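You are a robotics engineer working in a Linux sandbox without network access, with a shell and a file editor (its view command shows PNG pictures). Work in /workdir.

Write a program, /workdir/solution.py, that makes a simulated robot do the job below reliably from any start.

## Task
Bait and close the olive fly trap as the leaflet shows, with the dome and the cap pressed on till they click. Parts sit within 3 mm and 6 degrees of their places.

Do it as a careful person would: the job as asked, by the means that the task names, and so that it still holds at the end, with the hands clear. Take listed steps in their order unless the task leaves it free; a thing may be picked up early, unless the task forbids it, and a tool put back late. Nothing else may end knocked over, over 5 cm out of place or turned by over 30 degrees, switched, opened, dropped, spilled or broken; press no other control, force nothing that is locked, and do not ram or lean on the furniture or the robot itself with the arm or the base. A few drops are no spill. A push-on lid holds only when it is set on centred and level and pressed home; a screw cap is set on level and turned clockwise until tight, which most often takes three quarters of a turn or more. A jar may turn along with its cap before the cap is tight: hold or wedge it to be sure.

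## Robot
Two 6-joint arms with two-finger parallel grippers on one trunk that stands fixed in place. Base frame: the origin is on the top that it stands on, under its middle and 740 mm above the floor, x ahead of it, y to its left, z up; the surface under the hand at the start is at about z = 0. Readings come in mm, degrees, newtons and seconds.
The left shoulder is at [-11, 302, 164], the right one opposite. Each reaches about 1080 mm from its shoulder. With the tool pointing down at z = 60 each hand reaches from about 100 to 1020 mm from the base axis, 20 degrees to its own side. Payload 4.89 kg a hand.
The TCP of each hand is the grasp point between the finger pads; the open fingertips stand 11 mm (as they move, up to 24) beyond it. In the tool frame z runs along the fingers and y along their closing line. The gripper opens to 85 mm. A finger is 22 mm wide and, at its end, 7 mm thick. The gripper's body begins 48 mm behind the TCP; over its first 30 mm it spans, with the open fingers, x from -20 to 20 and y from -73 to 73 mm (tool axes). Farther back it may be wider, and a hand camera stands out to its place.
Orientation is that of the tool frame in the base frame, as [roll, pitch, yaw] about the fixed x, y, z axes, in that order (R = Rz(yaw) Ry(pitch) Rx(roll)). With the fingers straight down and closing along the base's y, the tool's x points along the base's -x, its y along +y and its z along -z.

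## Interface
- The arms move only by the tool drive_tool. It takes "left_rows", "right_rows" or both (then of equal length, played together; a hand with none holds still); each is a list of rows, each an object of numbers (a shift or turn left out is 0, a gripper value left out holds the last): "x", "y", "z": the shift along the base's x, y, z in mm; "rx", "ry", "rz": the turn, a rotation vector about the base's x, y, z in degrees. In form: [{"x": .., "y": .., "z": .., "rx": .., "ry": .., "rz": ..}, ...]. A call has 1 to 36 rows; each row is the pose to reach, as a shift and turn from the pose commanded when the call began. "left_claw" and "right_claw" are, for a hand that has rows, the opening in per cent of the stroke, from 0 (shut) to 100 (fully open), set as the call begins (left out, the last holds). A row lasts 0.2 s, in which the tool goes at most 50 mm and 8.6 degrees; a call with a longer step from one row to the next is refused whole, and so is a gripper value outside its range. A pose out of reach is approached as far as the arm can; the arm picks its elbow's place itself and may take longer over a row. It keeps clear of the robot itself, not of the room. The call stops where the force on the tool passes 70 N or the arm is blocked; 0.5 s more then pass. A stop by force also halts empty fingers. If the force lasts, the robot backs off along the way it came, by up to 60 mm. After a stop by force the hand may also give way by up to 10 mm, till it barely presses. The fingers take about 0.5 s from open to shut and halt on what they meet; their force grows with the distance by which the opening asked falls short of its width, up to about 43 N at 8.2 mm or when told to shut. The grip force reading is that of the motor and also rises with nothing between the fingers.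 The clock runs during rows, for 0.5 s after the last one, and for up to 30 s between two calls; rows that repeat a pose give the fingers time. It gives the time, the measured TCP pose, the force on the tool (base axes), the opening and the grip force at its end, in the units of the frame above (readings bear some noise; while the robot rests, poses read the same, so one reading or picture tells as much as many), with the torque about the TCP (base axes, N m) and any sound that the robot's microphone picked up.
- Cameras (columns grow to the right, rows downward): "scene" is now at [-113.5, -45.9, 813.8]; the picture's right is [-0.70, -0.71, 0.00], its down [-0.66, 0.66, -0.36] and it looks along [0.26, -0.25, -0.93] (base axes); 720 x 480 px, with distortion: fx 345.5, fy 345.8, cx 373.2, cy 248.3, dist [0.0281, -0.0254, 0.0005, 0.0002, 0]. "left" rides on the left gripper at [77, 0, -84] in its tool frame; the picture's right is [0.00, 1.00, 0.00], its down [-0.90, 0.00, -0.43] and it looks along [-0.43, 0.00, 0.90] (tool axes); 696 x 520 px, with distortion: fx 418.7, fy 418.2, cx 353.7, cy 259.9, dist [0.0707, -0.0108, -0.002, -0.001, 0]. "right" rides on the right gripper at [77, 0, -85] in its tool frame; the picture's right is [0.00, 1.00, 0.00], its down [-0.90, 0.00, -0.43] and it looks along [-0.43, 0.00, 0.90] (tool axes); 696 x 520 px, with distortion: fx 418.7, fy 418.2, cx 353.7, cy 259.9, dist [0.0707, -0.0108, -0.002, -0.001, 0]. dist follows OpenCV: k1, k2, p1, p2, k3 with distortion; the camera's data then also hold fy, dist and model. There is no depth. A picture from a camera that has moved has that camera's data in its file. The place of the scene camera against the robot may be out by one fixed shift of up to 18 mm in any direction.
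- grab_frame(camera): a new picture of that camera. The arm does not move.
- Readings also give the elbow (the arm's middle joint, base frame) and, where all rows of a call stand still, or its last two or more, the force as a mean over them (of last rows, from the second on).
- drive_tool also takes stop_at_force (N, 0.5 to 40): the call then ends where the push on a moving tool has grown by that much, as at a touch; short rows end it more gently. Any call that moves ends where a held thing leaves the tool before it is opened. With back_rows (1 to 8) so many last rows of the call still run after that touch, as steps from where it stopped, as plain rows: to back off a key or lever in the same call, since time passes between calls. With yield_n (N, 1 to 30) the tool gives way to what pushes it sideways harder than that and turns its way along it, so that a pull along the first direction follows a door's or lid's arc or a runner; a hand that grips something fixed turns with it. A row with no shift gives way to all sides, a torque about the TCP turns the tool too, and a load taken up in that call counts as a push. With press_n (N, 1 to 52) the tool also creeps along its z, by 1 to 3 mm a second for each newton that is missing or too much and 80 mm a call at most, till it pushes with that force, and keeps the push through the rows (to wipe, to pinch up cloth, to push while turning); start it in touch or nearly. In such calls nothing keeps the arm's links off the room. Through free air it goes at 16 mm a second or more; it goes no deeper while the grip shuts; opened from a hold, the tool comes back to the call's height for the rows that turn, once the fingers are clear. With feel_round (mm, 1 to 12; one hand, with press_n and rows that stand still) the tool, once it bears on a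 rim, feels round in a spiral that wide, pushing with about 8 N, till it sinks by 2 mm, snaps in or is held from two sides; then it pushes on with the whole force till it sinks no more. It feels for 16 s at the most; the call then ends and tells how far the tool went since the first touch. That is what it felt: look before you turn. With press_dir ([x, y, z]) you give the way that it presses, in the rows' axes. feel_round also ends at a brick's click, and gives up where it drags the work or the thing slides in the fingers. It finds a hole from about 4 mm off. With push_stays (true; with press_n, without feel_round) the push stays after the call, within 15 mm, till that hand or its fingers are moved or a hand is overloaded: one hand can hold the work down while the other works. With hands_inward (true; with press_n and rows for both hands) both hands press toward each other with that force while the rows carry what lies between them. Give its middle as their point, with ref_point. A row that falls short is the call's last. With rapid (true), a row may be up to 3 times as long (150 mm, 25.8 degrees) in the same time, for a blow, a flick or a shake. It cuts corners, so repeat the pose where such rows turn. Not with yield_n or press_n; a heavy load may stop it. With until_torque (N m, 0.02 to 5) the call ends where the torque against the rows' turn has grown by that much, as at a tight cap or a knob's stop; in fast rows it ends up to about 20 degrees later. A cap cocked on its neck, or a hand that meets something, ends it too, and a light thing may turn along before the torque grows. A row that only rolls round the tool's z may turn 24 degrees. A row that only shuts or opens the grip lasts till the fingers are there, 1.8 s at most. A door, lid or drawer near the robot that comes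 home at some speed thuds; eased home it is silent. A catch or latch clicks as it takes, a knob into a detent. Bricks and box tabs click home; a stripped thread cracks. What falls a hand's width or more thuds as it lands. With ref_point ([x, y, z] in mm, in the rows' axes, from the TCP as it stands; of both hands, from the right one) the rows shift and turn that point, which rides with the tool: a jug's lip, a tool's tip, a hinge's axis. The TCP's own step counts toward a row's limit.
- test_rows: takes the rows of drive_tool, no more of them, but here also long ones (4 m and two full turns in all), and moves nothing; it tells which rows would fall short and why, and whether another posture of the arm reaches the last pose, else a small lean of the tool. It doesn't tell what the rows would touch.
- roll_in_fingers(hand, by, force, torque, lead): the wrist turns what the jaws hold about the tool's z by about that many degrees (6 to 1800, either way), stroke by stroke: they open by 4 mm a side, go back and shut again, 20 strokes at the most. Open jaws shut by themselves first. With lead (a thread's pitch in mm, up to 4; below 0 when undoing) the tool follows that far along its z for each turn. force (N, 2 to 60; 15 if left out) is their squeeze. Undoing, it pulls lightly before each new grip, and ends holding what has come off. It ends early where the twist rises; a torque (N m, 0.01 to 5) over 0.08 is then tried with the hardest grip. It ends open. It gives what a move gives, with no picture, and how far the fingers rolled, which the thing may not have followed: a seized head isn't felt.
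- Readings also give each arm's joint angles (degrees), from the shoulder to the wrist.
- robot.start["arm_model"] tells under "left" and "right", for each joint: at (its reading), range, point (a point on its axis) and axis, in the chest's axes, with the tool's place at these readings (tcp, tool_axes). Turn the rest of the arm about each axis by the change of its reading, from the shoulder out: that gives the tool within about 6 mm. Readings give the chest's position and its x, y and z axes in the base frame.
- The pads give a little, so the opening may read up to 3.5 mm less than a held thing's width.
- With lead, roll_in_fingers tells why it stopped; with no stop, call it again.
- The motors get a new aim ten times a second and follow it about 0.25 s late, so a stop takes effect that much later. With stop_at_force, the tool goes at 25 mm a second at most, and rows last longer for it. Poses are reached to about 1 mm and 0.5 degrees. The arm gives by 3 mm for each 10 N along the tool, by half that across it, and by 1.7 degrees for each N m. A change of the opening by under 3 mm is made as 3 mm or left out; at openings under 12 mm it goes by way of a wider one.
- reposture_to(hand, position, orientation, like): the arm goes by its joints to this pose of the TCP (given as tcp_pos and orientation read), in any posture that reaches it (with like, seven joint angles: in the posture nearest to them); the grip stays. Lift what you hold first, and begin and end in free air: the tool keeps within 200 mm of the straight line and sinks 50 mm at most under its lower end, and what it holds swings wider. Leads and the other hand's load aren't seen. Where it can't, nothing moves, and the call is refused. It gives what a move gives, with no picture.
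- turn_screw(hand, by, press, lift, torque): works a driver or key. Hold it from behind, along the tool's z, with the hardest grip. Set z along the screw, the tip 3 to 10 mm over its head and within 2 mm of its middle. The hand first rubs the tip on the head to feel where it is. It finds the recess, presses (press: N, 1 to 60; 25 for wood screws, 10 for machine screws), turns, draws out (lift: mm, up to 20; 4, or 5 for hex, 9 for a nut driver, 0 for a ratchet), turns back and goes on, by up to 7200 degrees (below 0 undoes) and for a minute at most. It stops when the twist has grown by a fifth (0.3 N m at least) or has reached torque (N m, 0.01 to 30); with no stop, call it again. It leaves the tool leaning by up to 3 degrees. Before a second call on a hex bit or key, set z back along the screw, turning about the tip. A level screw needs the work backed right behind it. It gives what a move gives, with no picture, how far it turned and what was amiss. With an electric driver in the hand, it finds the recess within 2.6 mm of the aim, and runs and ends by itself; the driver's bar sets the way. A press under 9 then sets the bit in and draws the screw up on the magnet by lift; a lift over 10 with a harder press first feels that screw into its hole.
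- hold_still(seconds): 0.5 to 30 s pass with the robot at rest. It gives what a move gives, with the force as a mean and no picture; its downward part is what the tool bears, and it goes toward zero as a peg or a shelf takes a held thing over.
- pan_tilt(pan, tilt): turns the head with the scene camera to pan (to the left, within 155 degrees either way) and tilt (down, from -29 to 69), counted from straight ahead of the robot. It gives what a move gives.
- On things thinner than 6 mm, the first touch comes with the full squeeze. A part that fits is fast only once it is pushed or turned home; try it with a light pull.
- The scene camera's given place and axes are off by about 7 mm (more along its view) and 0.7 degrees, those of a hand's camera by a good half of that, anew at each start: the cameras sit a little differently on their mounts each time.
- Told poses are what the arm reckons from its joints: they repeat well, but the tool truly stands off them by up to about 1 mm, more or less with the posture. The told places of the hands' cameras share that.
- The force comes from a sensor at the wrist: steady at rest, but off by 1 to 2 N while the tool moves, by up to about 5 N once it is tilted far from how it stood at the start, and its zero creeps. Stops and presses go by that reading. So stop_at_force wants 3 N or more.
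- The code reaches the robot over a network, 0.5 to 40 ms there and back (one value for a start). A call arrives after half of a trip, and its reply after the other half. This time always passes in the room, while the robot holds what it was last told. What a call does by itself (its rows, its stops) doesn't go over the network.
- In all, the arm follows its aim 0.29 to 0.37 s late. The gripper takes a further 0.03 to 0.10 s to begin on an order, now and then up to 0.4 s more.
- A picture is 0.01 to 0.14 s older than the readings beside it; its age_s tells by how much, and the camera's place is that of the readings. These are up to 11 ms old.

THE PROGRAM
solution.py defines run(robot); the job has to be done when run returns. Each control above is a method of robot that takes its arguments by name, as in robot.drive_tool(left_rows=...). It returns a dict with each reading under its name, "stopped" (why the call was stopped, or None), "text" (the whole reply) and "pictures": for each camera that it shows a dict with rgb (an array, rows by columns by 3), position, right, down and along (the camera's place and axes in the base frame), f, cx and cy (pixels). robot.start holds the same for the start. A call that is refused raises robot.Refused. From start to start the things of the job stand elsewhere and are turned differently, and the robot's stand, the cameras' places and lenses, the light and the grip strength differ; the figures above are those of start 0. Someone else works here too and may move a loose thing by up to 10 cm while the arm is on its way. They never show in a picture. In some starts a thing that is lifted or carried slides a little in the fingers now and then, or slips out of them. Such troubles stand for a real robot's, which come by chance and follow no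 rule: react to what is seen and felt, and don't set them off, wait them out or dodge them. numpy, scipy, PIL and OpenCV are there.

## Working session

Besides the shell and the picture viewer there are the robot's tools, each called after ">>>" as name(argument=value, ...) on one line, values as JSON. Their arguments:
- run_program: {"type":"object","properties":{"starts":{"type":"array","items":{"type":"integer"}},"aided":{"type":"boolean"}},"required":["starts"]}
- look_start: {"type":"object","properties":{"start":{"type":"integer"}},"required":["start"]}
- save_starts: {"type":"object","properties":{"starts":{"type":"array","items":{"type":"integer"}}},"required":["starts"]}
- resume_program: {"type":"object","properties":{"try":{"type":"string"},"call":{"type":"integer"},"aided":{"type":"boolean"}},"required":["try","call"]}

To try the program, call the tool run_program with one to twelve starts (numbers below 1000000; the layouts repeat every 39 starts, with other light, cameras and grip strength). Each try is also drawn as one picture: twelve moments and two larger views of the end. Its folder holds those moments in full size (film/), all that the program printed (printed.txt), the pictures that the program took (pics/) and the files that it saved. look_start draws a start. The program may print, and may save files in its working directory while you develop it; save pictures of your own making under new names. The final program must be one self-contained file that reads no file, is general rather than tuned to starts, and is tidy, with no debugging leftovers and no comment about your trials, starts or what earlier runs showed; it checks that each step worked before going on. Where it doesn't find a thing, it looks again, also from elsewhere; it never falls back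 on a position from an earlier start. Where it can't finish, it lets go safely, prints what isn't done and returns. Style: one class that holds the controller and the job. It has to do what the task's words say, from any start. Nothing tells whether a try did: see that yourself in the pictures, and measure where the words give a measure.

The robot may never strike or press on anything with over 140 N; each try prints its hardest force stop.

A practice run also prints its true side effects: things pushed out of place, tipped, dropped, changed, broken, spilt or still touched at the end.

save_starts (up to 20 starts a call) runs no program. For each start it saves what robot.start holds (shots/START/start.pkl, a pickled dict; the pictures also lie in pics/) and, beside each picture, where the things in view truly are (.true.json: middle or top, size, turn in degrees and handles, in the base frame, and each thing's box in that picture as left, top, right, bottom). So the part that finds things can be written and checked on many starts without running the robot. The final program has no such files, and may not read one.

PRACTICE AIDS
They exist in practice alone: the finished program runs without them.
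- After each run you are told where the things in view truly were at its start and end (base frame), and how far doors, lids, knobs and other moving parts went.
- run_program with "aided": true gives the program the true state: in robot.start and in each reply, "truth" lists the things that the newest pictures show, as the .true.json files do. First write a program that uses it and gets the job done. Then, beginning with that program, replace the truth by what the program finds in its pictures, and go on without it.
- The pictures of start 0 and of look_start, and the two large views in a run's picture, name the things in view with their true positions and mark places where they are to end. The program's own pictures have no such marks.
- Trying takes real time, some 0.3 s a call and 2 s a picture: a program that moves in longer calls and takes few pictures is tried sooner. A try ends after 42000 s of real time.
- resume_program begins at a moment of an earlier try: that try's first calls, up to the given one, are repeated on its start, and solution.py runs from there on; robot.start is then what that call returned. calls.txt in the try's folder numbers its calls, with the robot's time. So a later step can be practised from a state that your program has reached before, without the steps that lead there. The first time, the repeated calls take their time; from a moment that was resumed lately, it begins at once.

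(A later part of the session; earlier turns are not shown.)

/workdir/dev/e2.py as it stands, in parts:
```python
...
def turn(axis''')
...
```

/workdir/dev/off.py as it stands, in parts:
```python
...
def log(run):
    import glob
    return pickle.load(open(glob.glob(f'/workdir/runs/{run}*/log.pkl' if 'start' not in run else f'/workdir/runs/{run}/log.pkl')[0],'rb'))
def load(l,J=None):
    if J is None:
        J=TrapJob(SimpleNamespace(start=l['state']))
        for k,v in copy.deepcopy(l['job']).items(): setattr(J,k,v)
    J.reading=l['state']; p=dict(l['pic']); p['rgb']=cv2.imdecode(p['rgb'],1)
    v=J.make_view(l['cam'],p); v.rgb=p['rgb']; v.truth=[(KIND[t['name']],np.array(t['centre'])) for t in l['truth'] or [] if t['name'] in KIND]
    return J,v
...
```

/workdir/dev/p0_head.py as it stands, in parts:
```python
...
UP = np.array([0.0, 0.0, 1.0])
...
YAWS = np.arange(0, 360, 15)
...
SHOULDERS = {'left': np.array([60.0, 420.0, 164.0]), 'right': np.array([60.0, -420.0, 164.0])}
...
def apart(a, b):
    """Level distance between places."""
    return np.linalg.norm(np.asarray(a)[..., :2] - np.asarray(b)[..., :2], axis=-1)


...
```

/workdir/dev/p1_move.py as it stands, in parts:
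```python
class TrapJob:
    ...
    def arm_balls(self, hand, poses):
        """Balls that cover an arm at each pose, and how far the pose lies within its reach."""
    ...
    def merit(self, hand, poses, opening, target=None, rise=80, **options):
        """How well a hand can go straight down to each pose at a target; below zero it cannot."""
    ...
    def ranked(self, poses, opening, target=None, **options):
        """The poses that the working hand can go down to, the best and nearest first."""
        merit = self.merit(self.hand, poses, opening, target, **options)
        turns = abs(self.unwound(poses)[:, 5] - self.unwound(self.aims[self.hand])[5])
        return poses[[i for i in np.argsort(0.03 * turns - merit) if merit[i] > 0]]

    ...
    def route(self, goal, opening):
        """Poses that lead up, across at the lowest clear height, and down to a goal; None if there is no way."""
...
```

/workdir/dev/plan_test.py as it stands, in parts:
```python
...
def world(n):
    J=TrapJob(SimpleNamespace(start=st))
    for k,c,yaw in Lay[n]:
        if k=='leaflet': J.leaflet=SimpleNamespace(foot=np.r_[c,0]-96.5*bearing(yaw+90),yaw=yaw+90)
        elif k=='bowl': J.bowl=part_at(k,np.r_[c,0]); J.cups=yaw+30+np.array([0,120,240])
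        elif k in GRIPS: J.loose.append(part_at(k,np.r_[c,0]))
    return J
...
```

```bash
cd /workdir/runs && echo == 7; tail -32 019_start7/dbg.txt | head -18 | cut -c1-260; echo == 12; head -30 019_start12/dbg.txt | cut -c1-300; echo == 13; grep -n -A70 'STEP.* dome' 019_start13/dbg.txt | cut -c1-200 | grep -v stock
```

```text
== 7
  #80 t92.3 r n4 [441.5, -176.0, 87.6] [-179.9, -0.2, -72.4] F [-0.1, -0.8, -0.1] o 24.4 0.0  
LOOK 16 right #81 bowl[454,-215,22] tablet[441,-173,15] tablet[497,-224,15] tablet[203,-213,11] basket[269,-40,19] lure[246,-161,22] dome[219,-369,48] cap[446,-402,29]
   fit bowl [ 454.5 -213.9    0. ] d [0.2 0.3 0. ] tilt [0. 0.] sup 0.88 n261
   fit cup [ 424.7 -246.1    4. ] d [ 0.7 -0.6  0. ] tilt [0. 0.] sup 0.88 n108
   fit tablet [ 441.1 -171.1    3.1] d [-0.4  0.7 -0.9] tilt [2.8 0.4] sup 0.84 n57
STEP right tablet #81
USE right left  #81
  #83 t96.9 r n18 [323.6, -43.1, 599.0] [179.8, -0.3, -142.1] F [-0.1, -0.1, -1.3] o 24.4 0.0  
CALIBRATE left #83
 !! calibrate there is no clear way for the arm
USE left left  #83
CALIBRATE left #83
 !! calibrate there is no clear way for the arm
USE left left  #83
CALIBRATE left #83
 !! calibrate there is no clear way for the arm
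USE left left  #83
CALIBRATE left #83
== 12
  #1 t2.7 l n10 [538.9, 563.7, 449.7] [-180.0, 0.0, -180.0] F [0.2, 0.3, -0.3] o 85.1 0.0  
  #2 t4.6 r n6 [385.2, 48.2, 449.9] [-180.0, 0.0, 179.9] F [0.2, -0.8, 0.0] o 85.1 0.0  
LOOK 0 scene #4 bowl[384,281,22] tablet[146,138,11] tablet[295,400,11] tablet[258,310,11] basket[117,226,19] lure[201,122,22] dome[169,-43,48] cap[311,-169,29]
   stock bowl(375,281)~28 tablet(141,143)~27 dome(167,-37)~27 lure(196,127)~32 basket(112,230)~34 cap(307,-162)~34
SURVEY right  #4
USE right left  #4
  #6 t9.3 r n11 [436.4, -155.7, 600.0] [179.9, -0.2, -162.0] F [0.0, -0.3, 0.7] o 85.1 0.0  
  #8 t13.4 l n17 [363.7, 116.4, 619.8] [180.0, 0.0, 152.1] F [0.3, 0.5, -0.4] o 85.1 0.1  
LOOK 1 scene #10 bowl[384,281,22] tablet[146,138,11] tablet[295,400,11] tablet[258,310,11] basket[117,226,19] lure[201,122,22] dome[169,-43,48] cap[311,-169,29]
   stock bowl(374,281)~28 dome(167,-37)~28 tablet(141,143)~28 lure(198,128)~32 tablet(251,313)~33 cap(307,-162)~34 basket(112,230)~35 tablet(290,405)~41
LOOK 2 left #11 bowl[384,281,22] tablet[146,138,11] tablet[295,400,11] tablet[258,310,11] basket[117,226,19] lure[201,122,22] dome[169,-43,48] cap[311,-169,29]
   stock bowl(386,278)~22 dome(169,-45)~23 cap(312,-172)~26 tablet(141,143)~29 lure(198,128)~33 tablet(251,313)~34 basket(112,230)~36 tablet(290,405)~42
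STEP right tablet #11
USE right right  #11
CALIBRATE right #11
 !! calibrate there is no clear way for the arm
USE right right  #11
CALIBRATE right #11
 !! calibrate there is no clear way for the arm
USE right right  #11
CALIBRATE right #11
 !! calibrate there is no clear way for the arm
USE right right  #11
CALIBRATE right #11
 !! calibrate there is no clear way for the arm
USE right right  #11
CALIBRATE right #11
 !! calibrate there is no clear way for the arm
USE right right  #11
CALIBRATE right #11
== 13
228:STEP left dome #151
229-BRING left cap left #151
230-USE left right  #151
231-  #153 t177.3 l n20 [348.6, 45.3, 548.9] [-180.0, -0.2, 129.9] F [0.2, -0.2, -0.3] o 24.3 0.0  
232-  #154 t179.1 l n6 [363.5, 115.4, 619.3] [179.8, 0.0, 151.9] F [-0.1, -0.3, -0.5] o 24.3 0.1  
233-PICK right cap cap #154
234-  #156 t184.8 r n20 [358.1, -480.1, 210.0] [180.0, 0.1, 15.1] F [-1.0, -0.4, 0.4] o 68.4 0.0  
235-  #157 t186.4 r n5 [429.4, -458.3, 184.6] [180.0, 0.1, 15.1] F [-0.6, -0.8, -0.1] o 68.4 0.0  
236-LOOK 29 right #158 bowl[298,-383,22] tablet[323,-346,15] tablet[318,-423,15] tablet[255,-380,15] basket[263,28,19] lure[219,-137,22] dome[447,-278,48] cap[433,-456,29]
238-   fit cap [ 432.4 -454.6    0. ] d [1.8 0.4 0. ] tilt [0. 0.] sup 0.97 n76
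239-  #160 t189.4 r n7 [432.5, -454.1, 95.2] [180.0, 0.1, 15.1] F [-0.3, -0.7, 0.1] o 68.4 0.1  
240-LOOK 30 right #161 bowl[298,-383,22] tablet[323,-346,15] tablet[318,-423,15] tablet[255,-380,15] basket[263,28,19] lure[219,-137,22] dome[447,-278,48] cap[433,-456,29]
242-   fit cap [ 432.9 -454.6    0. ] d [0.5 0.  0. ] tilt [0. 0.] sup 0.98 n80
243-  #162 t190.6 r n2 [433.4, -454.0, 95.2] [180.0, 0.1, 15.1] F [-0.1, -0.8, 0.0] o 68.4 0.1  
244-  #163 t194.6 r n17 [433.2, -455.1, 32.5] [180.0, 0.1, 15.1] F [-0.1, -1.0, 0.4] o 68.4 0.1  
245-  #164 t196.2 r n4 [433.0, -454.8, 33.3] [180.0, 0.1, 15.0] F [-0.4, -1.0, 0.9] o 46.4 43.6  
246-  #165 t197.2 r n2 [432.8, -454.7, 47.6] [180.0, 0.1, 15.1] F [-0.1, -0.6, -0.4] o 46.4 43.7  
247-SET_DOWN right left #165
248-USE right right  #165
249-  #167 t201.2 r n16 [339.9, -119.6, 93.1] [179.8, -0.1, 44.9] F [-0.1, 0.0, 0.4] o 46.4 43.3  
250-LOOK 31 right #168 bowl[298,-383,22] tablet[323,-346,15] tablet[318,-423,15] tablet[255,-380,15] basket[263,28,19] lure[219,-137,22] dome[447,-278,48] cap[340,-120,89]
251-FIT_HELD right  #168
252-   held True cap [ 0.2 -0.8 33.1] [-0.1  1.1] mid [ 339.2 -119.2   79.5]
253-  #169 t203.3 r n7 [341.0, -120.4, 41.2] [179.8, 0.8, 44.9] F [-0.4, -0.6, 0.0] o 46.4 43.3  
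254-LOWER right  #169
255-  #170 t204.1 r n1 [341.0, -120.3, 39.1] [179.9, 0.8, 44.9] F [0.3, -0.1, 0.4] o 46.4 43.4  
256-  #171 t204.9 r n1 [341.2, -120.4, 37.2] [-179.8, 1.2, 44.9] F [0.1, -0.6, 0.1] o 46.4 43.2  
257-  #172 t205.7 r n1 [341.1, -120.6, 34.8] [-179.8, 1.2, 44.9] F [-0.4, -0.4, 0.3] o 46.4 43.5  
258-  #173 t206.5 r n1 [341.1, -120.4, 33.8] [179.7, 1.2, 44.9] F [0.2, -0.4, 0.6] o 46.4 43.2  
259-  #174 t207.3 r n1 [341.5, -120.2, 33.7] [179.9, 1.1, 45.0] F [-1.6, -2.0, 8.1] o 46.4 43.6  
260-   -> lower 0.5797640500210761 push 8.1
261-  #175 t208.3 r n2 [341.0, -120.1, 33.6] [179.8, 0.9, 45.0] F [0.3, -0.2, 2.2] o 46.4 43.9  
262-  #176 t209.9 r n4 [341.0, -120.1, 33.6] [179.9, 0.9, 45.0] F [-0.2, -0.2, 0.6] o 68.4 0.1  
263-  #177 t211.5 r n5 [340.6, -120.3, 103.1] [179.9, 0.9, 45.0] F [-0.3, -0.7, 0.3] o 68.4 0.0  
264-USE right left  #177
265-  #179 t216.2 r n20 [417.0, -662.0, 260.3] [180.0, 0.3, 33.8] F [0.1, 0.1, 0.2] o 68.4 0.1  
266-  #180 t220.8 r n20 [-163.2, -814.5, 406.0] [179.7, 0.2, 21.6] F [0.4, -0.3, 0.1] o 68.4 0.1  
267-  #181 t223.2 r n9 [-316.4, -683.7, 449.4] [-179.9, 0.2, 18.2] F [0.1, -0.8, 0.4] o 68.4 0.0  
268-PICK left dome dome #181
269-  #183 t227.8 l n19 [442.1, -281.7, 221.9] [-180.0, 0.0, 165.2] F [0.1, 0.0, -0.1] o 60.4 0.1  
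270-LOOK 32 left #184 bowl[298,-383,22] tablet[323,-346,15] tablet[318,-423,15] tablet[255,-380,15] basket[263,28,19] lure[219,-137,22] dome[447,-278,48] cap[341,-121,29]
272-   fit dome [ 446.3 -278.8    0. ] d [-1.7  0.3  0. ] tilt [0. 0.] sup 0.91 n287
273-  #186 t230.0 l n7 [446.2, -278.6, 132.7] [-180.0, 0.0, 165.2] F [0.2, 0.2, 0.2] o 60.4 0.2  
274-LOOK 33 left #187 bowl[298,-383,22] tablet[323,-346,15] tablet[318,-423,15] tablet[255,-380,15] basket[263,28,19] lure[219,-137,22] dome[447,-278,48] cap[341,-121,29]
276-   fit dome [ 446.5 -279.     0. ] d [ 0.2 -0.2  0. ] tilt [0. 0.] sup 0.83 n262
277-  #188 t231.2 l n2 [446.5, -279.3, 132.8] [-180.0, 0.0, 165.2] F [-0.2, 0.5, -0.1] o 60.4 0.1  
278-  #189 t233.4 l n8 [446.1, -278.7, 108.1] [-180.0, 0.0, 165.2] F [0.0, 0.1, 0.3] o 60.4 0.1  
279-  #190 t235.0 l n4 [446.1, -278.7, 108.3] [180.0, 0.0, 165.0] F [-0.3, -0.1, 0.4] o 44.1 53.9  
280-  #191 t236.0 l n2 [446.3, -278.9, 123.1] [180.0, 0.0, 165.0] F [-0.2, 0.0, -0.9] o 44.1 53.5  
281-SEAT left #191
282-  #193 t239.5 l n12 [177.5, -341.7, 179.3] [-179.8, 0.3, 161.0] F [8.4, 3.8, 14.0] o 44.1 54.1  
283- !! seat the arm was stopped: None
284-SEAT left #193
285-  #195 t241.1 l n5 [178.7, -341.5, 177.9] [-180.0, 0.7, 161.1] F [14.9, 9.5, 25.2] o 44.1 54.2  
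286- !! seat the arm was stopped: None
287-SEAT left #195
288-  #197 t242.8 l n5 [178.0, -341.3, 177.5] [179.8, 0.7, 161.0] F [23.1, 11.8, 34.6] o 44.1 53.9  
289- !! seat the arm was stopped: None
290-SEAT left #197
291-  #199 t244.4 l n5 [177.4, -342.1, 177.5] [-179.9, -0.1, 161.1] F [27.8, 14.8, 43.5] o 44.1 53.6  
292- !! seat the arm was stopped: None
293-SEAT left #199
294-  VETO left hand would fall short: row 2, 3, 4 (row 2: the arm would meet the other arm; short by 4.0 mm and 0.0 degrees; no clear posture reaches the last pose from here; it does with the tool tu
295-  #202 t246.6 l n7 [176.6, -314.7, 152.7] [-178.1, -1.8, 146.3] F [-0.1, -0.1, 2.3] o 32.5 0.8  stopped in row 6 (left hand): the held thing left the tool; the commanded pose is now the measured o
296- !! seat the dome slipped out of the fingers
297-SURVEY left  #202
298-USE left left  #202
```

```bash
cd /workdir/runs && grep -n -B12 -A22 'slipped' 019_start11/dbg.txt | cut -c1-250 | head -60;  grep -B4 -A3 'slipped' 018_start6/dbg.txt | cut -c1-250
```

```text
157-   stock bowl(271,-166)~1 tablet(137,-294)~9 lure(451,-293)~14 dome(330,-390)~34 basket(103,-178)~38 cap(611,-298)~39
158-   fit tablet [ 137.5 -294.3    0. ] d [0.1 0.  0. ] tilt [0. 0.] sup 1.00 n68
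159-  #106 t129.4 l n7 [138.3, -291.5, 61.4] [-180.0, -0.1, 75.0] F [0.3, 0.4, 0.8] o 36.5 0.1  
160-LOOK 23 left #107 bowl[271,-166,22] tablet[252,-126,15] tablet[138,-295,11] tablet[314,-170,15] basket[100,-174,19] lure[451,-291,22] dome[328,-385,48] cap[609,-292,29]
161-   stock bowl(271,-166)~1 tablet(138,-294)~2 lure(451,-293)~15 dome(330,-390)~35 basket(103,-178)~39 cap(611,-298)~40
162-   fit tablet [ 137.5 -294.4    0. ] d [-0.1 -0.1  0. ] tilt [0. 0.] sup 0.99 n67
163-  #108 t130.8 l n2 [138.3, -291.5, 61.5] [-180.0, -0.1, 75.0] F [0.4, 0.4, 0.5] o 36.5 0.1  
164-  #109 t133.1 l n8 [138.4, -291.4, 34.8] [-180.0, -0.1, 75.0] F [0.6, 0.2, 0.6] o 36.5 0.1  
165-  #110 t134.8 l n4 [138.4, -291.4, 34.8] [-180.0, -0.1, 75.0] F [0.3, 0.3, 0.7] o 19.9 44.9  
166-  #111 t135.9 l n2 [138.4, -291.2, 49.9] [-180.0, -0.1, 75.0] F [0.0, 0.1, -0.3] o 19.9 45.2  
167-SEAT left #111
168-  #113 t138.2 l n9 [246.7, -199.9, 103.0] [179.9, 0.2, 55.1] F [0.2, -0.2, -0.1] o 8.9 0.0  stopped in row 7 (left hand): the held thing left the tool; the commanded pose is now the measured one
169: !! seat the tablet slipped out of the fingers
170-SURVEY left  #113
171-USE left left  #113
172-  #115 t142.7 l n19 [363.9, 116.1, 619.8] [179.9, 0.1, 152.2] F [-0.2, 0.0, -0.4] o 8.9 0.2  
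173-LOOK 24 scene #117 bowl[271,-166,22] tablet[252,-126,15] tablet[182,-255,10] tablet[314,-170,15] basket[100,-174,19] lure[451,-291,22] dome[328,-385,48] cap[609,-292,29]
174-   stock bowl(271,-166)~1 lure(451,-293)~16 dome(326,-386)~29 basket(95,-172)~39 cap(611,-298)~41 tablet(178,-253)~54
175-LOOK 25 left #118 bowl[271,-166,22] tablet[252,-126,15] tablet[182,-255,10] tablet[314,-170,15] basket[100,-174,19] lure[451,-291,22] dome[328,-385,48] cap[609,-292,29]
176-   stock bowl(271,-166)~1 lure(451,-293)~17 dome(328,-384)~26 basket(98,-174)~32 cap(610,-291)~32 tablet(181,-253)~40
177-USE right left  #118
178-PICK left tablet tablet #118
179-  #120 t149.4 l n20 [177.7, -252.6, 151.8] [-179.7, 0.0, 164.7] F [0.3, 0.5, 0.6] o 36.0 0.1  
180-LOOK 26 left #121 bowl[271,-166,22] tablet[252,-126,15] tablet[182,-255,10] tablet[314,-170,15] basket[100,-174,19] lure[451,-291,22] dome[328,-385,48] cap[609,-292,29]
181-   stock bowl(271,-166)~1 basket(100,-173)~9 lure(451,-293)~18 tablet(181,-254)~22 dome(328,-384)~27 cap(610,-291)~33
182-   fit tablet [ 181.  -253.8    0. ] d [-0.3  0.6  0. ] tilt [0. 0.] sup 0.34 n23
183- !! pick the tablet does not look as it should
184-SURVEY left  #121
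185-USE left left  #121
186-  #123 t154.3 l n20 [363.8, 116.5, 620.0] [179.9, 0.0, 152.1] F [-0.3, 0.3, 0.1] o 36.0 0.0  
187-LOOK 27 scene #125 bowl[271,-166,22] tablet[252,-126,15] tablet[182,-255,10] tablet[314,-170,15] basket[100,-174,19] lure[451,-291,22] dome[328,-385,48] cap[609,-292,29]
188-   stock bowl(271,-166)~1 basket(100,-173)~10 lure(451,-293)~19 dome(328,-384)~28 cap(610,-291)~34 tablet(178,-254)~59
189-LOOK 28 left #126 bowl[271,-166,22] tablet[252,-126,15] tablet[182,-255,10] tablet[314,-170,15] basket[100,-174,19] lure[451,-291,22] dome[328,-385,48] cap[609,-292,29]
190-   stock bowl(271,-166)~1 basket(100,-173)~11 lure(451,-293)~20 dome(328,-384)~26 cap(610,-291)~35 tablet(181,-253)~38
191-USE right left  #126
  #139 t170.9 l n4 [139.4, -160.0, 108.2] [-180.0, 0.3, 0.1] F [-0.1, 0.0, 0.6] o 43.2 51.9  
  #140 t172.1 l n2 [139.2, -159.8, 123.1] [180.0, 0.4, 0.1] F [0.0, -0.1, -0.8] o 43.2 51.2  
SEAT left #140
  #142 t173.9 l n13 [205.4, -75.2, 195.9] [179.8, 0.1, -2.4] F [-0.5, -0.3, 0.3] o 32.4 0.2  stopped in row 6 (left hand): the held thing left the tool; the commanded pose is now the measured one
 !! seat the dome slipped out of the fingers
SURVEY left  #142
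USE left left  #142
  #144 t178.6 l n20 [348.9, 98.3, 579.1] [-179.8, 0.0, 137.2] F [-0.1, -0.1, -0.3] o 32.4 0.0  
```

```bash
cd /workdir/dev && sed -n '298,325p' ../runs/019_start13/dbg.txt | cut -c1-200; python3 off.py 2 1 019_start13:34,35,36,37; ls ../runs/019_start13/film
```

```text
USE left left  #202
  #204 t251.2 l n20 [364.0, 116.0, 619.4] [179.7, -0.2, 151.8] F [0.0, 0.0, -0.2] o 32.5 0.2  
  #205 t252.0 l n1 [364.1, 115.9, 619.3] [179.7, -0.2, 151.8] F [0.1, 0.0, -0.4] o 32.5 0.2  
LOOK 34 scene #207 bowl[296,-386,22] tablet[322,-350,15] tablet[315,-426,15] tablet[252,-382,15] basket[263,28,19] lure[219,-137,22] dome[381,-323,46] cap[341,-121,29]
   stock bowl(298,-384)~1 cap(340,-120)~6 lure(218,-136)~17 basket(278,21)~35 dome(424,-343)~57
LOOK 35 left #208 bowl[296,-386,22] tablet[322,-350,15] tablet[315,-426,15] tablet[252,-382,15] basket[263,28,19] lure[219,-137,22] dome[381,-323,46] cap[341,-121,29]
   stock bowl(298,-384)~1 cap(340,-120)~7 lure(218,-136)~18 basket(262,27)~28 dome(424,-343)~58
USE right left  #208
PICK left dome dome #208
  #210 t258.4 l n20 [424.0, -342.7, 222.3] [179.9, 0.1, 164.9] F [0.0, 0.3, 0.0] o 60.4 0.1  
LOOK 36 left #211 bowl[296,-386,22] tablet[322,-350,15] tablet[315,-426,15] tablet[252,-382,15] basket[263,28,19] lure[219,-137,22] dome[381,-323,46] cap[341,-121,29]
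   stock bowl(298,-384)~1 cap(340,-120)~8 lure(218,-136)~19 basket(262,27)~29 dome(424,-343)~59
   fit dome [ 423.9 -343.3    0. ] d [-0.2 -0.3  0. ] tilt [0. 0.] sup 0.17 n53
 !! pick the dome does not look as it should
SURVEY left  #211
USE left left  #211
  #213 t263.3 l n20 [364.5, 116.0, 619.9] [179.8, 0.1, 152.4] F [-0.1, -0.1, -0.1] o 60.4 0.0  
LOOK 37 scene #215 bowl[296,-386,22] tablet[322,-350,15] tablet[315,-426,15] tablet[252,-382,15] basket[263,28,19] lure[219,-137,22] dome[381,-323,46] cap[341,-121,29]
   stock bowl(298,-384)~1 cap(340,-120)~9 lure(218,-136)~20 basket(262,27)~30 dome(423,-343)~57
LOOK 38 left #216 bowl[296,-386,22] tablet[322,-350,15] tablet[315,-426,15] tablet[252,-382,15] basket[263,28,19] lure[219,-137,22] dome[381,-323,46] cap[341,-121,29]
   stock bowl(298,-384)~1 cap(340,-120)~10 lure(218,-136)~21 basket(263,27)~28 dome(423,-343)~58
USE right left  #216
PICK left dome dome #216
  #218 t269.5 l n20 [423.3, -342.0, 222.0] [-179.7, 0.1, 165.0] F [-0.4, 0.1, -0.3] o 60.4 0.1  
LOOK 39 left #219 bowl[296,-386,22] tablet[322,-350,15] tablet[315,-426,15] tablet[252,-382,15] basket[263,28,19] lure[219,-137,22] dome[381,-323,46] cap[341,-121,29]
   stock bowl(298,-384)~1 cap(340,-120)~11 lure(218,-136)~22 basket(263,27)~29 dome(423,-343)~59
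   fit dome [ 423.9 -343.     0. ] d [ 0.6 -0.3  0. ] tilt [0. 0.] sup 0.14 n43
 !! pick the dome does not look as it should
00_0s.png
01_12s.png
02_35s.png
03_52s.png
04_69s.png
05_88s.png
06_120s.png
07_142s.png
08_168s.png
09_201s.png
10_253s.png
11_281s.png
```

View /workdir/dev/sheet.jpg

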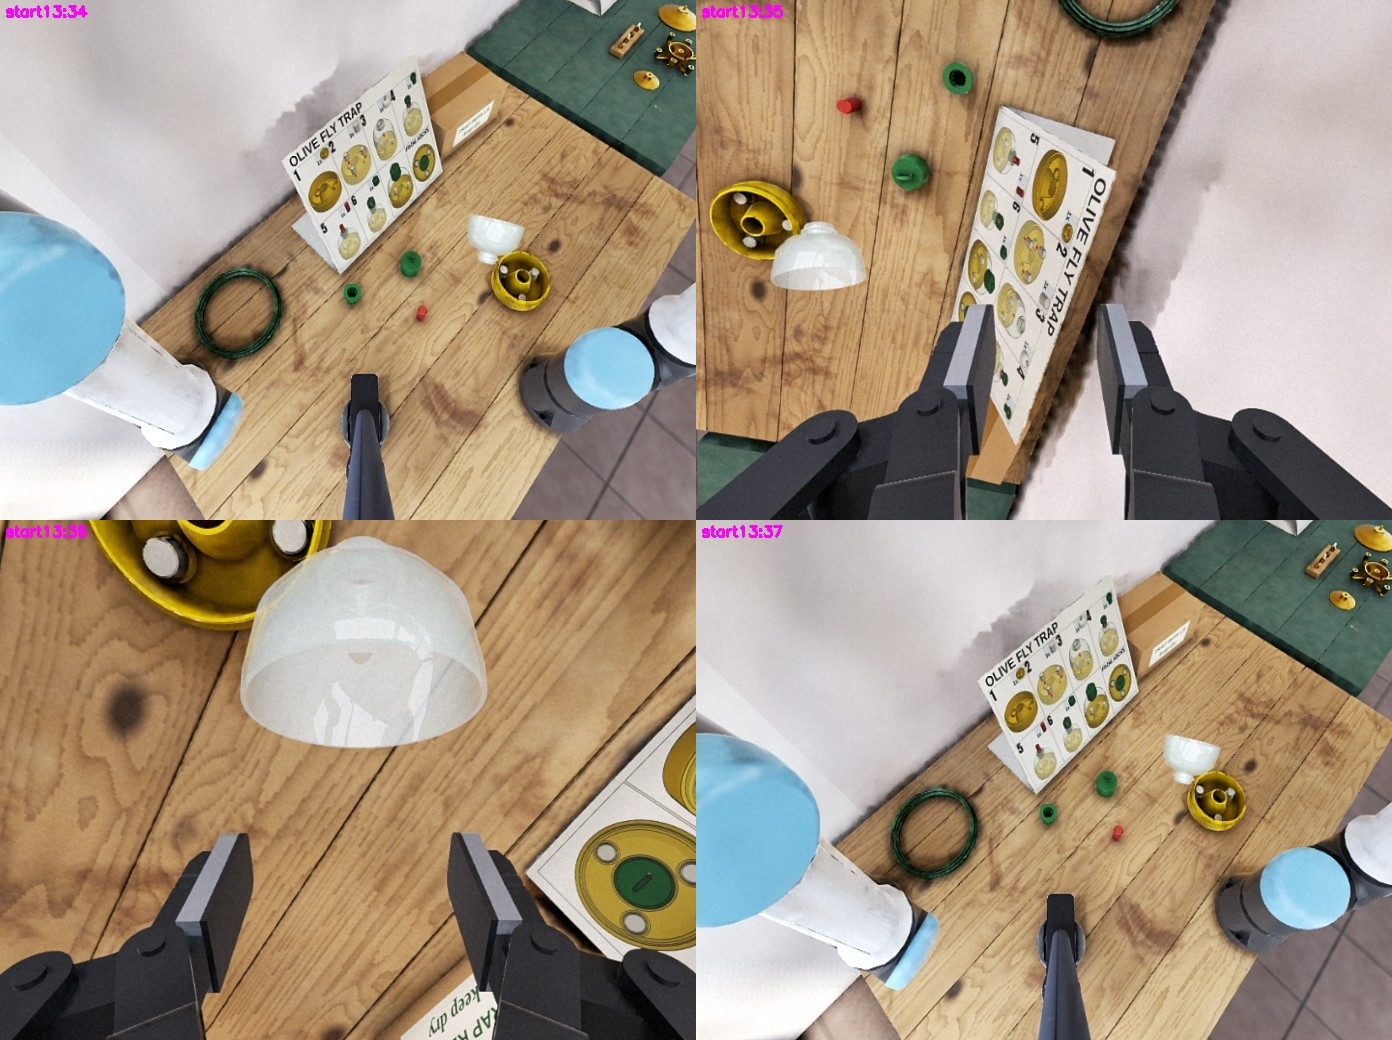

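```bash
cd /workdir/dev && cat why.py plan_test.py; cat > t9.py <<'E'
from off import *
for r,i in (('019_start12',2),('019_start7',16)):
    J,v=load(log(r)[i])
    if 'start7' in r: J.aims['right']=np.array([323.6,-43.1,599,0,0,38.]); J.hand='left'
    else: J.hand='right'
    print(r,J.aims,J.leaflet)
    poses=np.array([[*J.bowl.foot[:2],43+140,0,0,y] for y in YAWS])
    print(J.merit(J.hand,poses,85,rise=0).round()); print(J.merit(J.hand,poses,85,rise=0,alone=True).round())
    print(J.arm_balls(J.hand,poses)[1].round())
    for g in J.ranked(poses,85,rise=0)[:8]: print(g,J.route(g,85) is not None)
E
python3 t9.py
```

```text
from plan_test import *
def why(J,hand,poses,opening,target):
    things=[t for t in J.loose+J.trap() if not(t.kind==target.kind and apart(t.foot,target.foot)<1)]
    for p in poses:
        P=np.array([p+RAISED*h for h in (0,24,48,80)])
        arm,reach=J.arm_balls(hand,P); tool=J.hand_balls(P,opening)
        print(hand,p.round(),'gap',J.from_things(tool,things).min().round(),'reach',reach.min().round(),'self',J.between(tool,arm[:,:8]).min().round(),'armthings',J.from_things(arm,J.loose+J.trap()).min().round(),'fixed',J.between(tool,FIXED_BALLS).min().round(),J.between(arm[:,8:],FIXED_BALLS).min().round())
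for n,k in ((2,'cap'),(28,'cap')):
    J=world(n); p=[p for p in J.loose if p.kind==k][0]
    for h in ('left','right'): why(J,h,standing(grip_on(k),p.foot,[0,90]),68,p)
for n in (37,16):
  J=world(n); print(J.bowl.foot)
  for h in ('left','right'): why(J,h,J.seat_poses(h,grip_on('tablet')),36,J.bowl)
J=world(19)
for p in J.loose:
    if p.kind=='tablet' and J.ease('left',grip_on('tablet'),p.foot,p)[0]<0:
        for h in ('left','right'): why(J,h,standing(grip_on('tablet'),p.foot,[0,90]),36,p)
import sys,pickle,time
src=''.join(open(f'/workdir/dev/{f}.py').read() for f in ('p0_head','p1_move','p2_see','p3_job'))
exec(compile(src,'sol','exec'))
Lay=pickle.load(open('/workdir/dev/lay.pkl','rb'))
st=pickle.load(open('/workdir/shots/0/start.pkl','rb'))
def world(n):
    J=TrapJob(SimpleNamespace(start=st))
    for k,c,yaw in Lay[n]:
        if k=='leaflet': J.leaflet=SimpleNamespace(foot=np.r_[c,0]-96.5*bearing(yaw+90),yaw=yaw+90)
        elif k=='bowl': J.bowl=part_at(k,np.r_[c,0]); J.cups=yaw+30+np.array([0,120,240])
        elif k in GRIPS: J.loose.append(part_at(k,np.r_[c,0]))
    return J
if __name__=='__main__':
  for n in range(39):
    J=world(n); t=time.time(); s=f'{n:2d} '
    f=lambda v:'-' if v<=0 else str(int(v))
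    s+='cups '+'/'.join(','.join(f(v) for v in J.merit(h,J.seat_poses(h,grip_on('tablet')),36,J.bowl,alone=True)) for h in ('left','right'))
    for p in sorted(J.loose,key=lambda p:STEPS.index(p.kind)):
        m=[J.ease(h,grip_on(p.kind),p.foot,p)[0] for h in ('left','right')]
        s+=f' {p.kind[0].upper()}:'+'/'.join(f(v) for v in m)
        if max(m)<=3: s+=str([(h[0],l,f(v)) for h in ('left','right') for l in (-15,15,-30,30) for v in [J.ease(h,grip_on(p.kind,l),p.foot,p)[0]] if v>0])
    J.loose=[]; J.done=['dome']
    s+=' top '+' '.join('/'.join(f(J.ease(h,grip_on(k),None,J.bowl)[0]) for h in ('left','right')) for k in ('dome','cap'))
    print(s)
019_start12 {'left': array([363.7, 116.4, 619.8,   0. ,   0. , -27.9]), 'right': array([ 436.5, -155.8,  599.9,    0.1,    0.2,   18. ])} namespace(foot=array([552., 223.,   0.]), yaw=np.float64(0.0), score=np.float32(0.81427383))
[36. 36. 36. 35. 35. 35. 34. 33. 33. 33. 32. 32. 32. 32. 32. 25. -9. 33. 34. 35. 35. 35. 36. 36.]
[36. 36. 36. 35. 35. 35. 34. 33. 33. 33. 32. 32. 32. 32. 32. 25. -9. 33. 34. 35. 35. 35. 36. 36.]
[94. 94. 94. 94. 94. 94. 94. 94. 94. 94. 94. 94. 94. 94. 56. 11. -8. 37. 82. 94. 94. 94. 94. 94.]
[374.46 280.8  183.     0.     0.    15.  ] False
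[374.46 280.8  183.     0.     0.     0.  ] False
[374.46 280.8  183.     0.     0.    30.  ] False
[374.46 280.8  183.     0.     0.   345.  ] False
[374.46 280.8  183.     0.     0.    45.  ] False
[374.46 280.8  183.     0.     0.   330.  ] False
[374.46 280.8  183.     0.     0.    60.  ] False
[374.46 280.8  183.     0.     0.   315.  ] False
019_start7 {'left': array([364.1, 116.2, 620. ,   0.2,   0.2, -27.8]), 'right': array([323.6, -43.1, 599. ,   0. ,   0. ,  38. ])} namespace(foot=array([ 558.25, -124.6 ,    0.  ]), yaw=np.float64(6.0), score=np.float32(0.87500185))
[ 36.  36.  36.  36.  35.  35.  34.  34.  27. -14.  32.  32.  32.  32.  32.  32.  33.  33.  34.  34.  35.  35.  36.  36.]
[ 36.  36.  36.  36.  35.  35.  34.  34.  27. -14.  32.  32.  32.  32.  32.  32.  33.  33.  34.  34.  35.  35.  36.  36.]
[114. 114. 114. 114. 114. 114. 106.  61.  16. -13.  32.  77. 114. 114. 114. 114. 114. 114. 114. 114. 114. 114. 114. 114.]
[ 454.34 -214.16  183.      0.      0.    330.  ] False
[ 454.34 -214.16  183.      0.      0.    345.  ] False
[ 454.34 -214.16  183.      0.      0.      0.  ] False
[ 454.34 -214.16  183.      0.      0.    315.  ] False
[ 454.34 -214.16  183.      0.      0.     15.  ] False
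[ 454.34 -214.16  183.      0.      0.     30.  ] False
[ 454.34 -214.16  183.      0.      0.    300.  ] False
[ 454.34 -214.16  183.      0.      0.     45.  ] False
```

```bash
cd /workdir/dev && cat > t9.py <<'E'
from plan_test import *
np.set_printoptions(precision=0,suppress=True,linewidth=200)
for n in range(39):
    J=world(n); L=J.leaflet
    f=lambda p:((p-L.foot)@turn(UP,L.yaw))[:2]
    print(n,'yaw',L.yaw,'foot',L.foot[:2],'Lsh',f(SHOULDERS['left']),'Rsh',f(SHOULDERS['right']),'bowl',J.bowl.foot[:2],f(J.bowl.foot), 'minR',round(min(apart(p.foot,SHOULDERS['right']) for p in J.loose)),'minL',round(min(apart(p.foot,SHOULDERS['left']) for p in J.loose)))
E
python3 t9.py; grep -h "held True" ../runs/019_start*/dbg.txt | awk '{print $3,$4,$5,$6,$7,$8,$9,$10}' | tr -d '[]' | awk '{k=$1; z[k]=z[k]" "$4} END{for(k in z)print k,z[k]}'; grep -c "held False" ../runs/019_start*/dbg.txt | tr '\n' ' '
```

```text
0 yaw 45.0 foot [420.   4.] Lsh [ 40. 549.] Rsh [-554.  -45.] bowl [334. -50.] [-99.  23.] minR 163 minL 398
1 yaw 44.0 foot [473. -26.] Lsh [ 13. 607.] Rsh [-570.    3.] bowl [ 272. -279.] [-320.  -43.] minR 264 minL 480
2 yaw 0.0 foot [ 548. -202.] Lsh [-488.  622.] Rsh [-488. -218.] bowl [ 436. -254.] [-112.  -52.] minR 239 minL 428
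3 yaw -1.0 foot [560. -22.] Lsh [-507.  434.] Rsh [-492. -406.] bowl [153.  30.] [-407.   45.] minR 249 minL 319
4 yaw 45.0 foot [468. -26.] Lsh [ 27. 604.] Rsh [-567.   10.] bowl [ 242. -217.] [-295.   25.] minR 247 minL 412
5 yaw 2.0 foot [ 562. -197.] Lsh [-480.  634.] Rsh [-509. -205.] bowl [243. 108.] [-308.  316.] minR 195 minL 476
6 yaw 6.0 foot [532. 112.] Lsh [-437.  356.] Rsh [-525. -480.] bowl [190.  85.] [-343.    9.] minR 272 minL 261
7 yaw 3.0 foot [ 561. -120.] Lsh [-472.  566.] Rsh [-516. -273.] bowl [ 454. -215.] [-111.  -89.] minR 167 minL 381
8 yaw 46.0 foot [429.  -1.] Lsh [ 47. 558.] Rsh [-557.  -25.] bowl [ 274. -166.] [-226.   -3.] minR 190 minL 343
9 yaw 55.0 foot [469. -66.] Lsh [164. 614.] Rsh [-524.  132.] bowl [ 267. -223.] [-244.   75.] minR 174 minL 461
10 yaw 45.0 foot [485. -37.] Lsh [ 23. 624.] Rsh [-571.   30.] bowl [229. -12.] [-163.  199.] minR 205 minL 552
11 yaw 50.0 foot [454. -35.] Lsh [ 95. 594.] Rsh [-548.   54.] bowl [ 270. -166.] [-219.   57.] minR 147 minL 466
12 yaw -1.0 foot [563. 220.] Lsh [-506.  192.] Rsh [-491. -648.] bowl [384. 281.] [-180.   58.] minR 355 minL 202
13 yaw 45.0 foot [471. -86.] Lsh [ 68. 648.] Rsh [-526.   54.] bowl [ 298. -383.] [-332.  -88.] minR 173 minL 441
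14 yaw 46.0 foot [452. -48.] Lsh [ 65. 607.] Rsh [-540.   24.] bowl [ 423. -184.] [-118.  -73.] minR 209 minL 539
15 yaw 46.0 foot [447.  -7.] Lsh [ 39. 575.] Rsh [-566.   -8.] bowl [ 489. -221.] [-124. -179.] minR 224 minL 464
16 yaw 44.0 foot [461. -22.] Lsh [ 19. 596.] Rsh [-565.   -8.] bowl [ 318. -425.] [-382. -191.] minR 193 minL 479
17 yaw 12.0 foot [512. 234.] Lsh [-403.  276.] Rsh [-578. -546.] bowl [193. 193.] [-320.   26.] minR 436 minL 167
18 yaw 42.0 foot [423. -33.] Lsh [ 33. 579.] Rsh [-529.  -45.] bowl [ 260. -216.] [-244.  -27.] minR 293 minL 456
19 yaw 41.0 foot [429.   3.] Lsh [ -5. 557.] Rsh [-556.  -77.] bowl [ 234. -225.] [-297.  -44.] minR 110 minL 516
20 yaw 52.0 foot [455. -57.] Lsh [133. 605.] Rsh [-529.   87.] bowl [ 188. -253.] [-319.   89.] minR 265 minL 383
21 yaw 53.0 foot [387. -53.] Lsh [181. 546.] Rsh [-490.   40.] bowl [ 245. -227.] [-224.    9.] minR 124 minL 464
22 yaw 44.0 foot [427. -32.] Lsh [ 50. 580.] Rsh [-533.  -24.] bowl [197. -28.] [-162.  162.] minR 140 minL 612
23 yaw 41.0 foot [460. -77.] Lsh [ 24. 638.] Rsh [-527.    4.] bowl [ 256. -198.] [-233.   43.] minR 166 minL 442
24 yaw 43.0 foot [413. -10.] Lsh [ 35. 555.] Rsh [-538.  -59.] bowl [ 239. -393.] [-389. -161.] minR 212 minL 511
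25 yaw 45.0 foot [436. -33.] Lsh [ 55. 586.] Rsh [-539.   -8.] bowl [ 265. -306.] [-314.  -72.] minR 197 minL 453
26 yaw 38.0 foot [397.   4.] Lsh [ -9. 536.] Rsh [-526. -126.] bowl [ 242. -204.] [-250.  -68.] minR 193 minL 480
27 yaw 44.0 foot [440. -22.] Lsh [ 34. 582.] Rsh [-549.  -23.] bowl [ 190. -301.] [-373.  -27.] minR 199 minL 487
28 yaw 34.0 foot [423. -43.] Lsh [-42. 587.] Rsh [-512. -110.] bowl [ 193. -283.] [-325.  -70.] minR 183 minL 420
29 yaw 46.0 foot [425. -62.] Lsh [ 93. 598.] Rsh [-511.   14.] bowl [ 260. -180.] [-199.   37.] minR 295 minL 470
30 yaw 1.0 foot [ 536. -232.] Lsh [-464.  660.] Rsh [-479. -180.] bowl [ 356. -160.] [-178.   75.] minR 143 minL 431
31 yaw 44.0 foot [490. -67.] Lsh [ 29. 649.] Rsh [-554.   45.] bowl [ 291. -245.] [-266.   10.] minR 179 minL 417
32 yaw 0.0 foot [ 528. -151.] Lsh [-468.  571.] Rsh [-468. -269.] bowl [ 204. -210.] [-324.  -59.] minR 208 minL 365
33 yaw 54.0 foot [455. -62.] Lsh [158. 603.] Rsh [-522.  109.] bowl [ 262. -235.] [-254.   55.] minR 213 minL 540
34 yaw 44.0 foot [409.  -3.] Lsh [ 43. 546.] Rsh [-540.  -58.] bowl [320. -88.] [-123.    0.] minR 238 minL 366
35 yaw 48.0 foot [412. -44.] Lsh [109. 572.] Rsh [-515.   10.] bowl [ 222. -215.] [-255.   27.] minR 324 minL 407
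36 yaw 45.0 foot [428.  20.] Lsh [ 23. 543.] Rsh [-571.  -51.] bowl [ 295. -243.] [-280.  -92.] minR 178 minL 452
37 yaw -1.0 foot [568.  39.] Lsh [-514.  372.] Rsh [-499. -467.] bowl [140.  43.] [-428.   -3.] minR 279 minL 269
38 yaw 2.0 foot [ 561. -208.] Lsh [-478.  645.] Rsh [-508. -194.] bowl [ 208. -245.] [-354.  -24.] minR 175 minL 464
lure  60.3 60.4 60.3 60.5 60.7 60.9 60.6 60.3
basket  53.9 52.9 53.5 53.6 53.9 53.5 53.5 53.6
cap  34.4 34. 32.6 33.1 33.3 33.3 35.3 33.1 32.7 33. 32.9
tablet  34.4 34.2 34.1 34.2 35.1 35.3 34.2 34.1 34.3 34.4 34.4 34.4 34.1 34.2 34.3 34.3 34. 33.9 34.4 34.1 34.4 34.6 34.7 34.2 34. 34.6 34.2 34.2 34.3 33.8 33.8 34.1 34.1 34.4 34.4 34.1 33.9 34.4 34.3 34.1 33.8 34.2 34.1 34.3 34.2 34.4 34.5 34.4 34.4 34.3 34.4 34.4 34.3 33.6 33.7 34.2 34.2 34.3 34.2 33.9 34.2 34.3 34.3
dome  108.6 108.6 107.1 109.1 107.3 109.3 109. 108.5
../runs/019_start1/dbg.txt:0 ../runs/019_start10/dbg.txt:0 ../runs/019_start11/dbg.txt:0 ../runs/019_start12/dbg.txt:0 ../runs/019_start13/dbg.txt:0 ../runs/019_start14/dbg.txt:0 ../runs/019_start15/dbg.txt:0 ../runs/019_start2/dbg.txt:0 ../runs/019_start4/dbg.txt:0 ../runs/019_start7/dbg.txt:0 ../runs/019_start8/dbg.txt:0 ../runs/019_start9/dbg.txt:0 
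```

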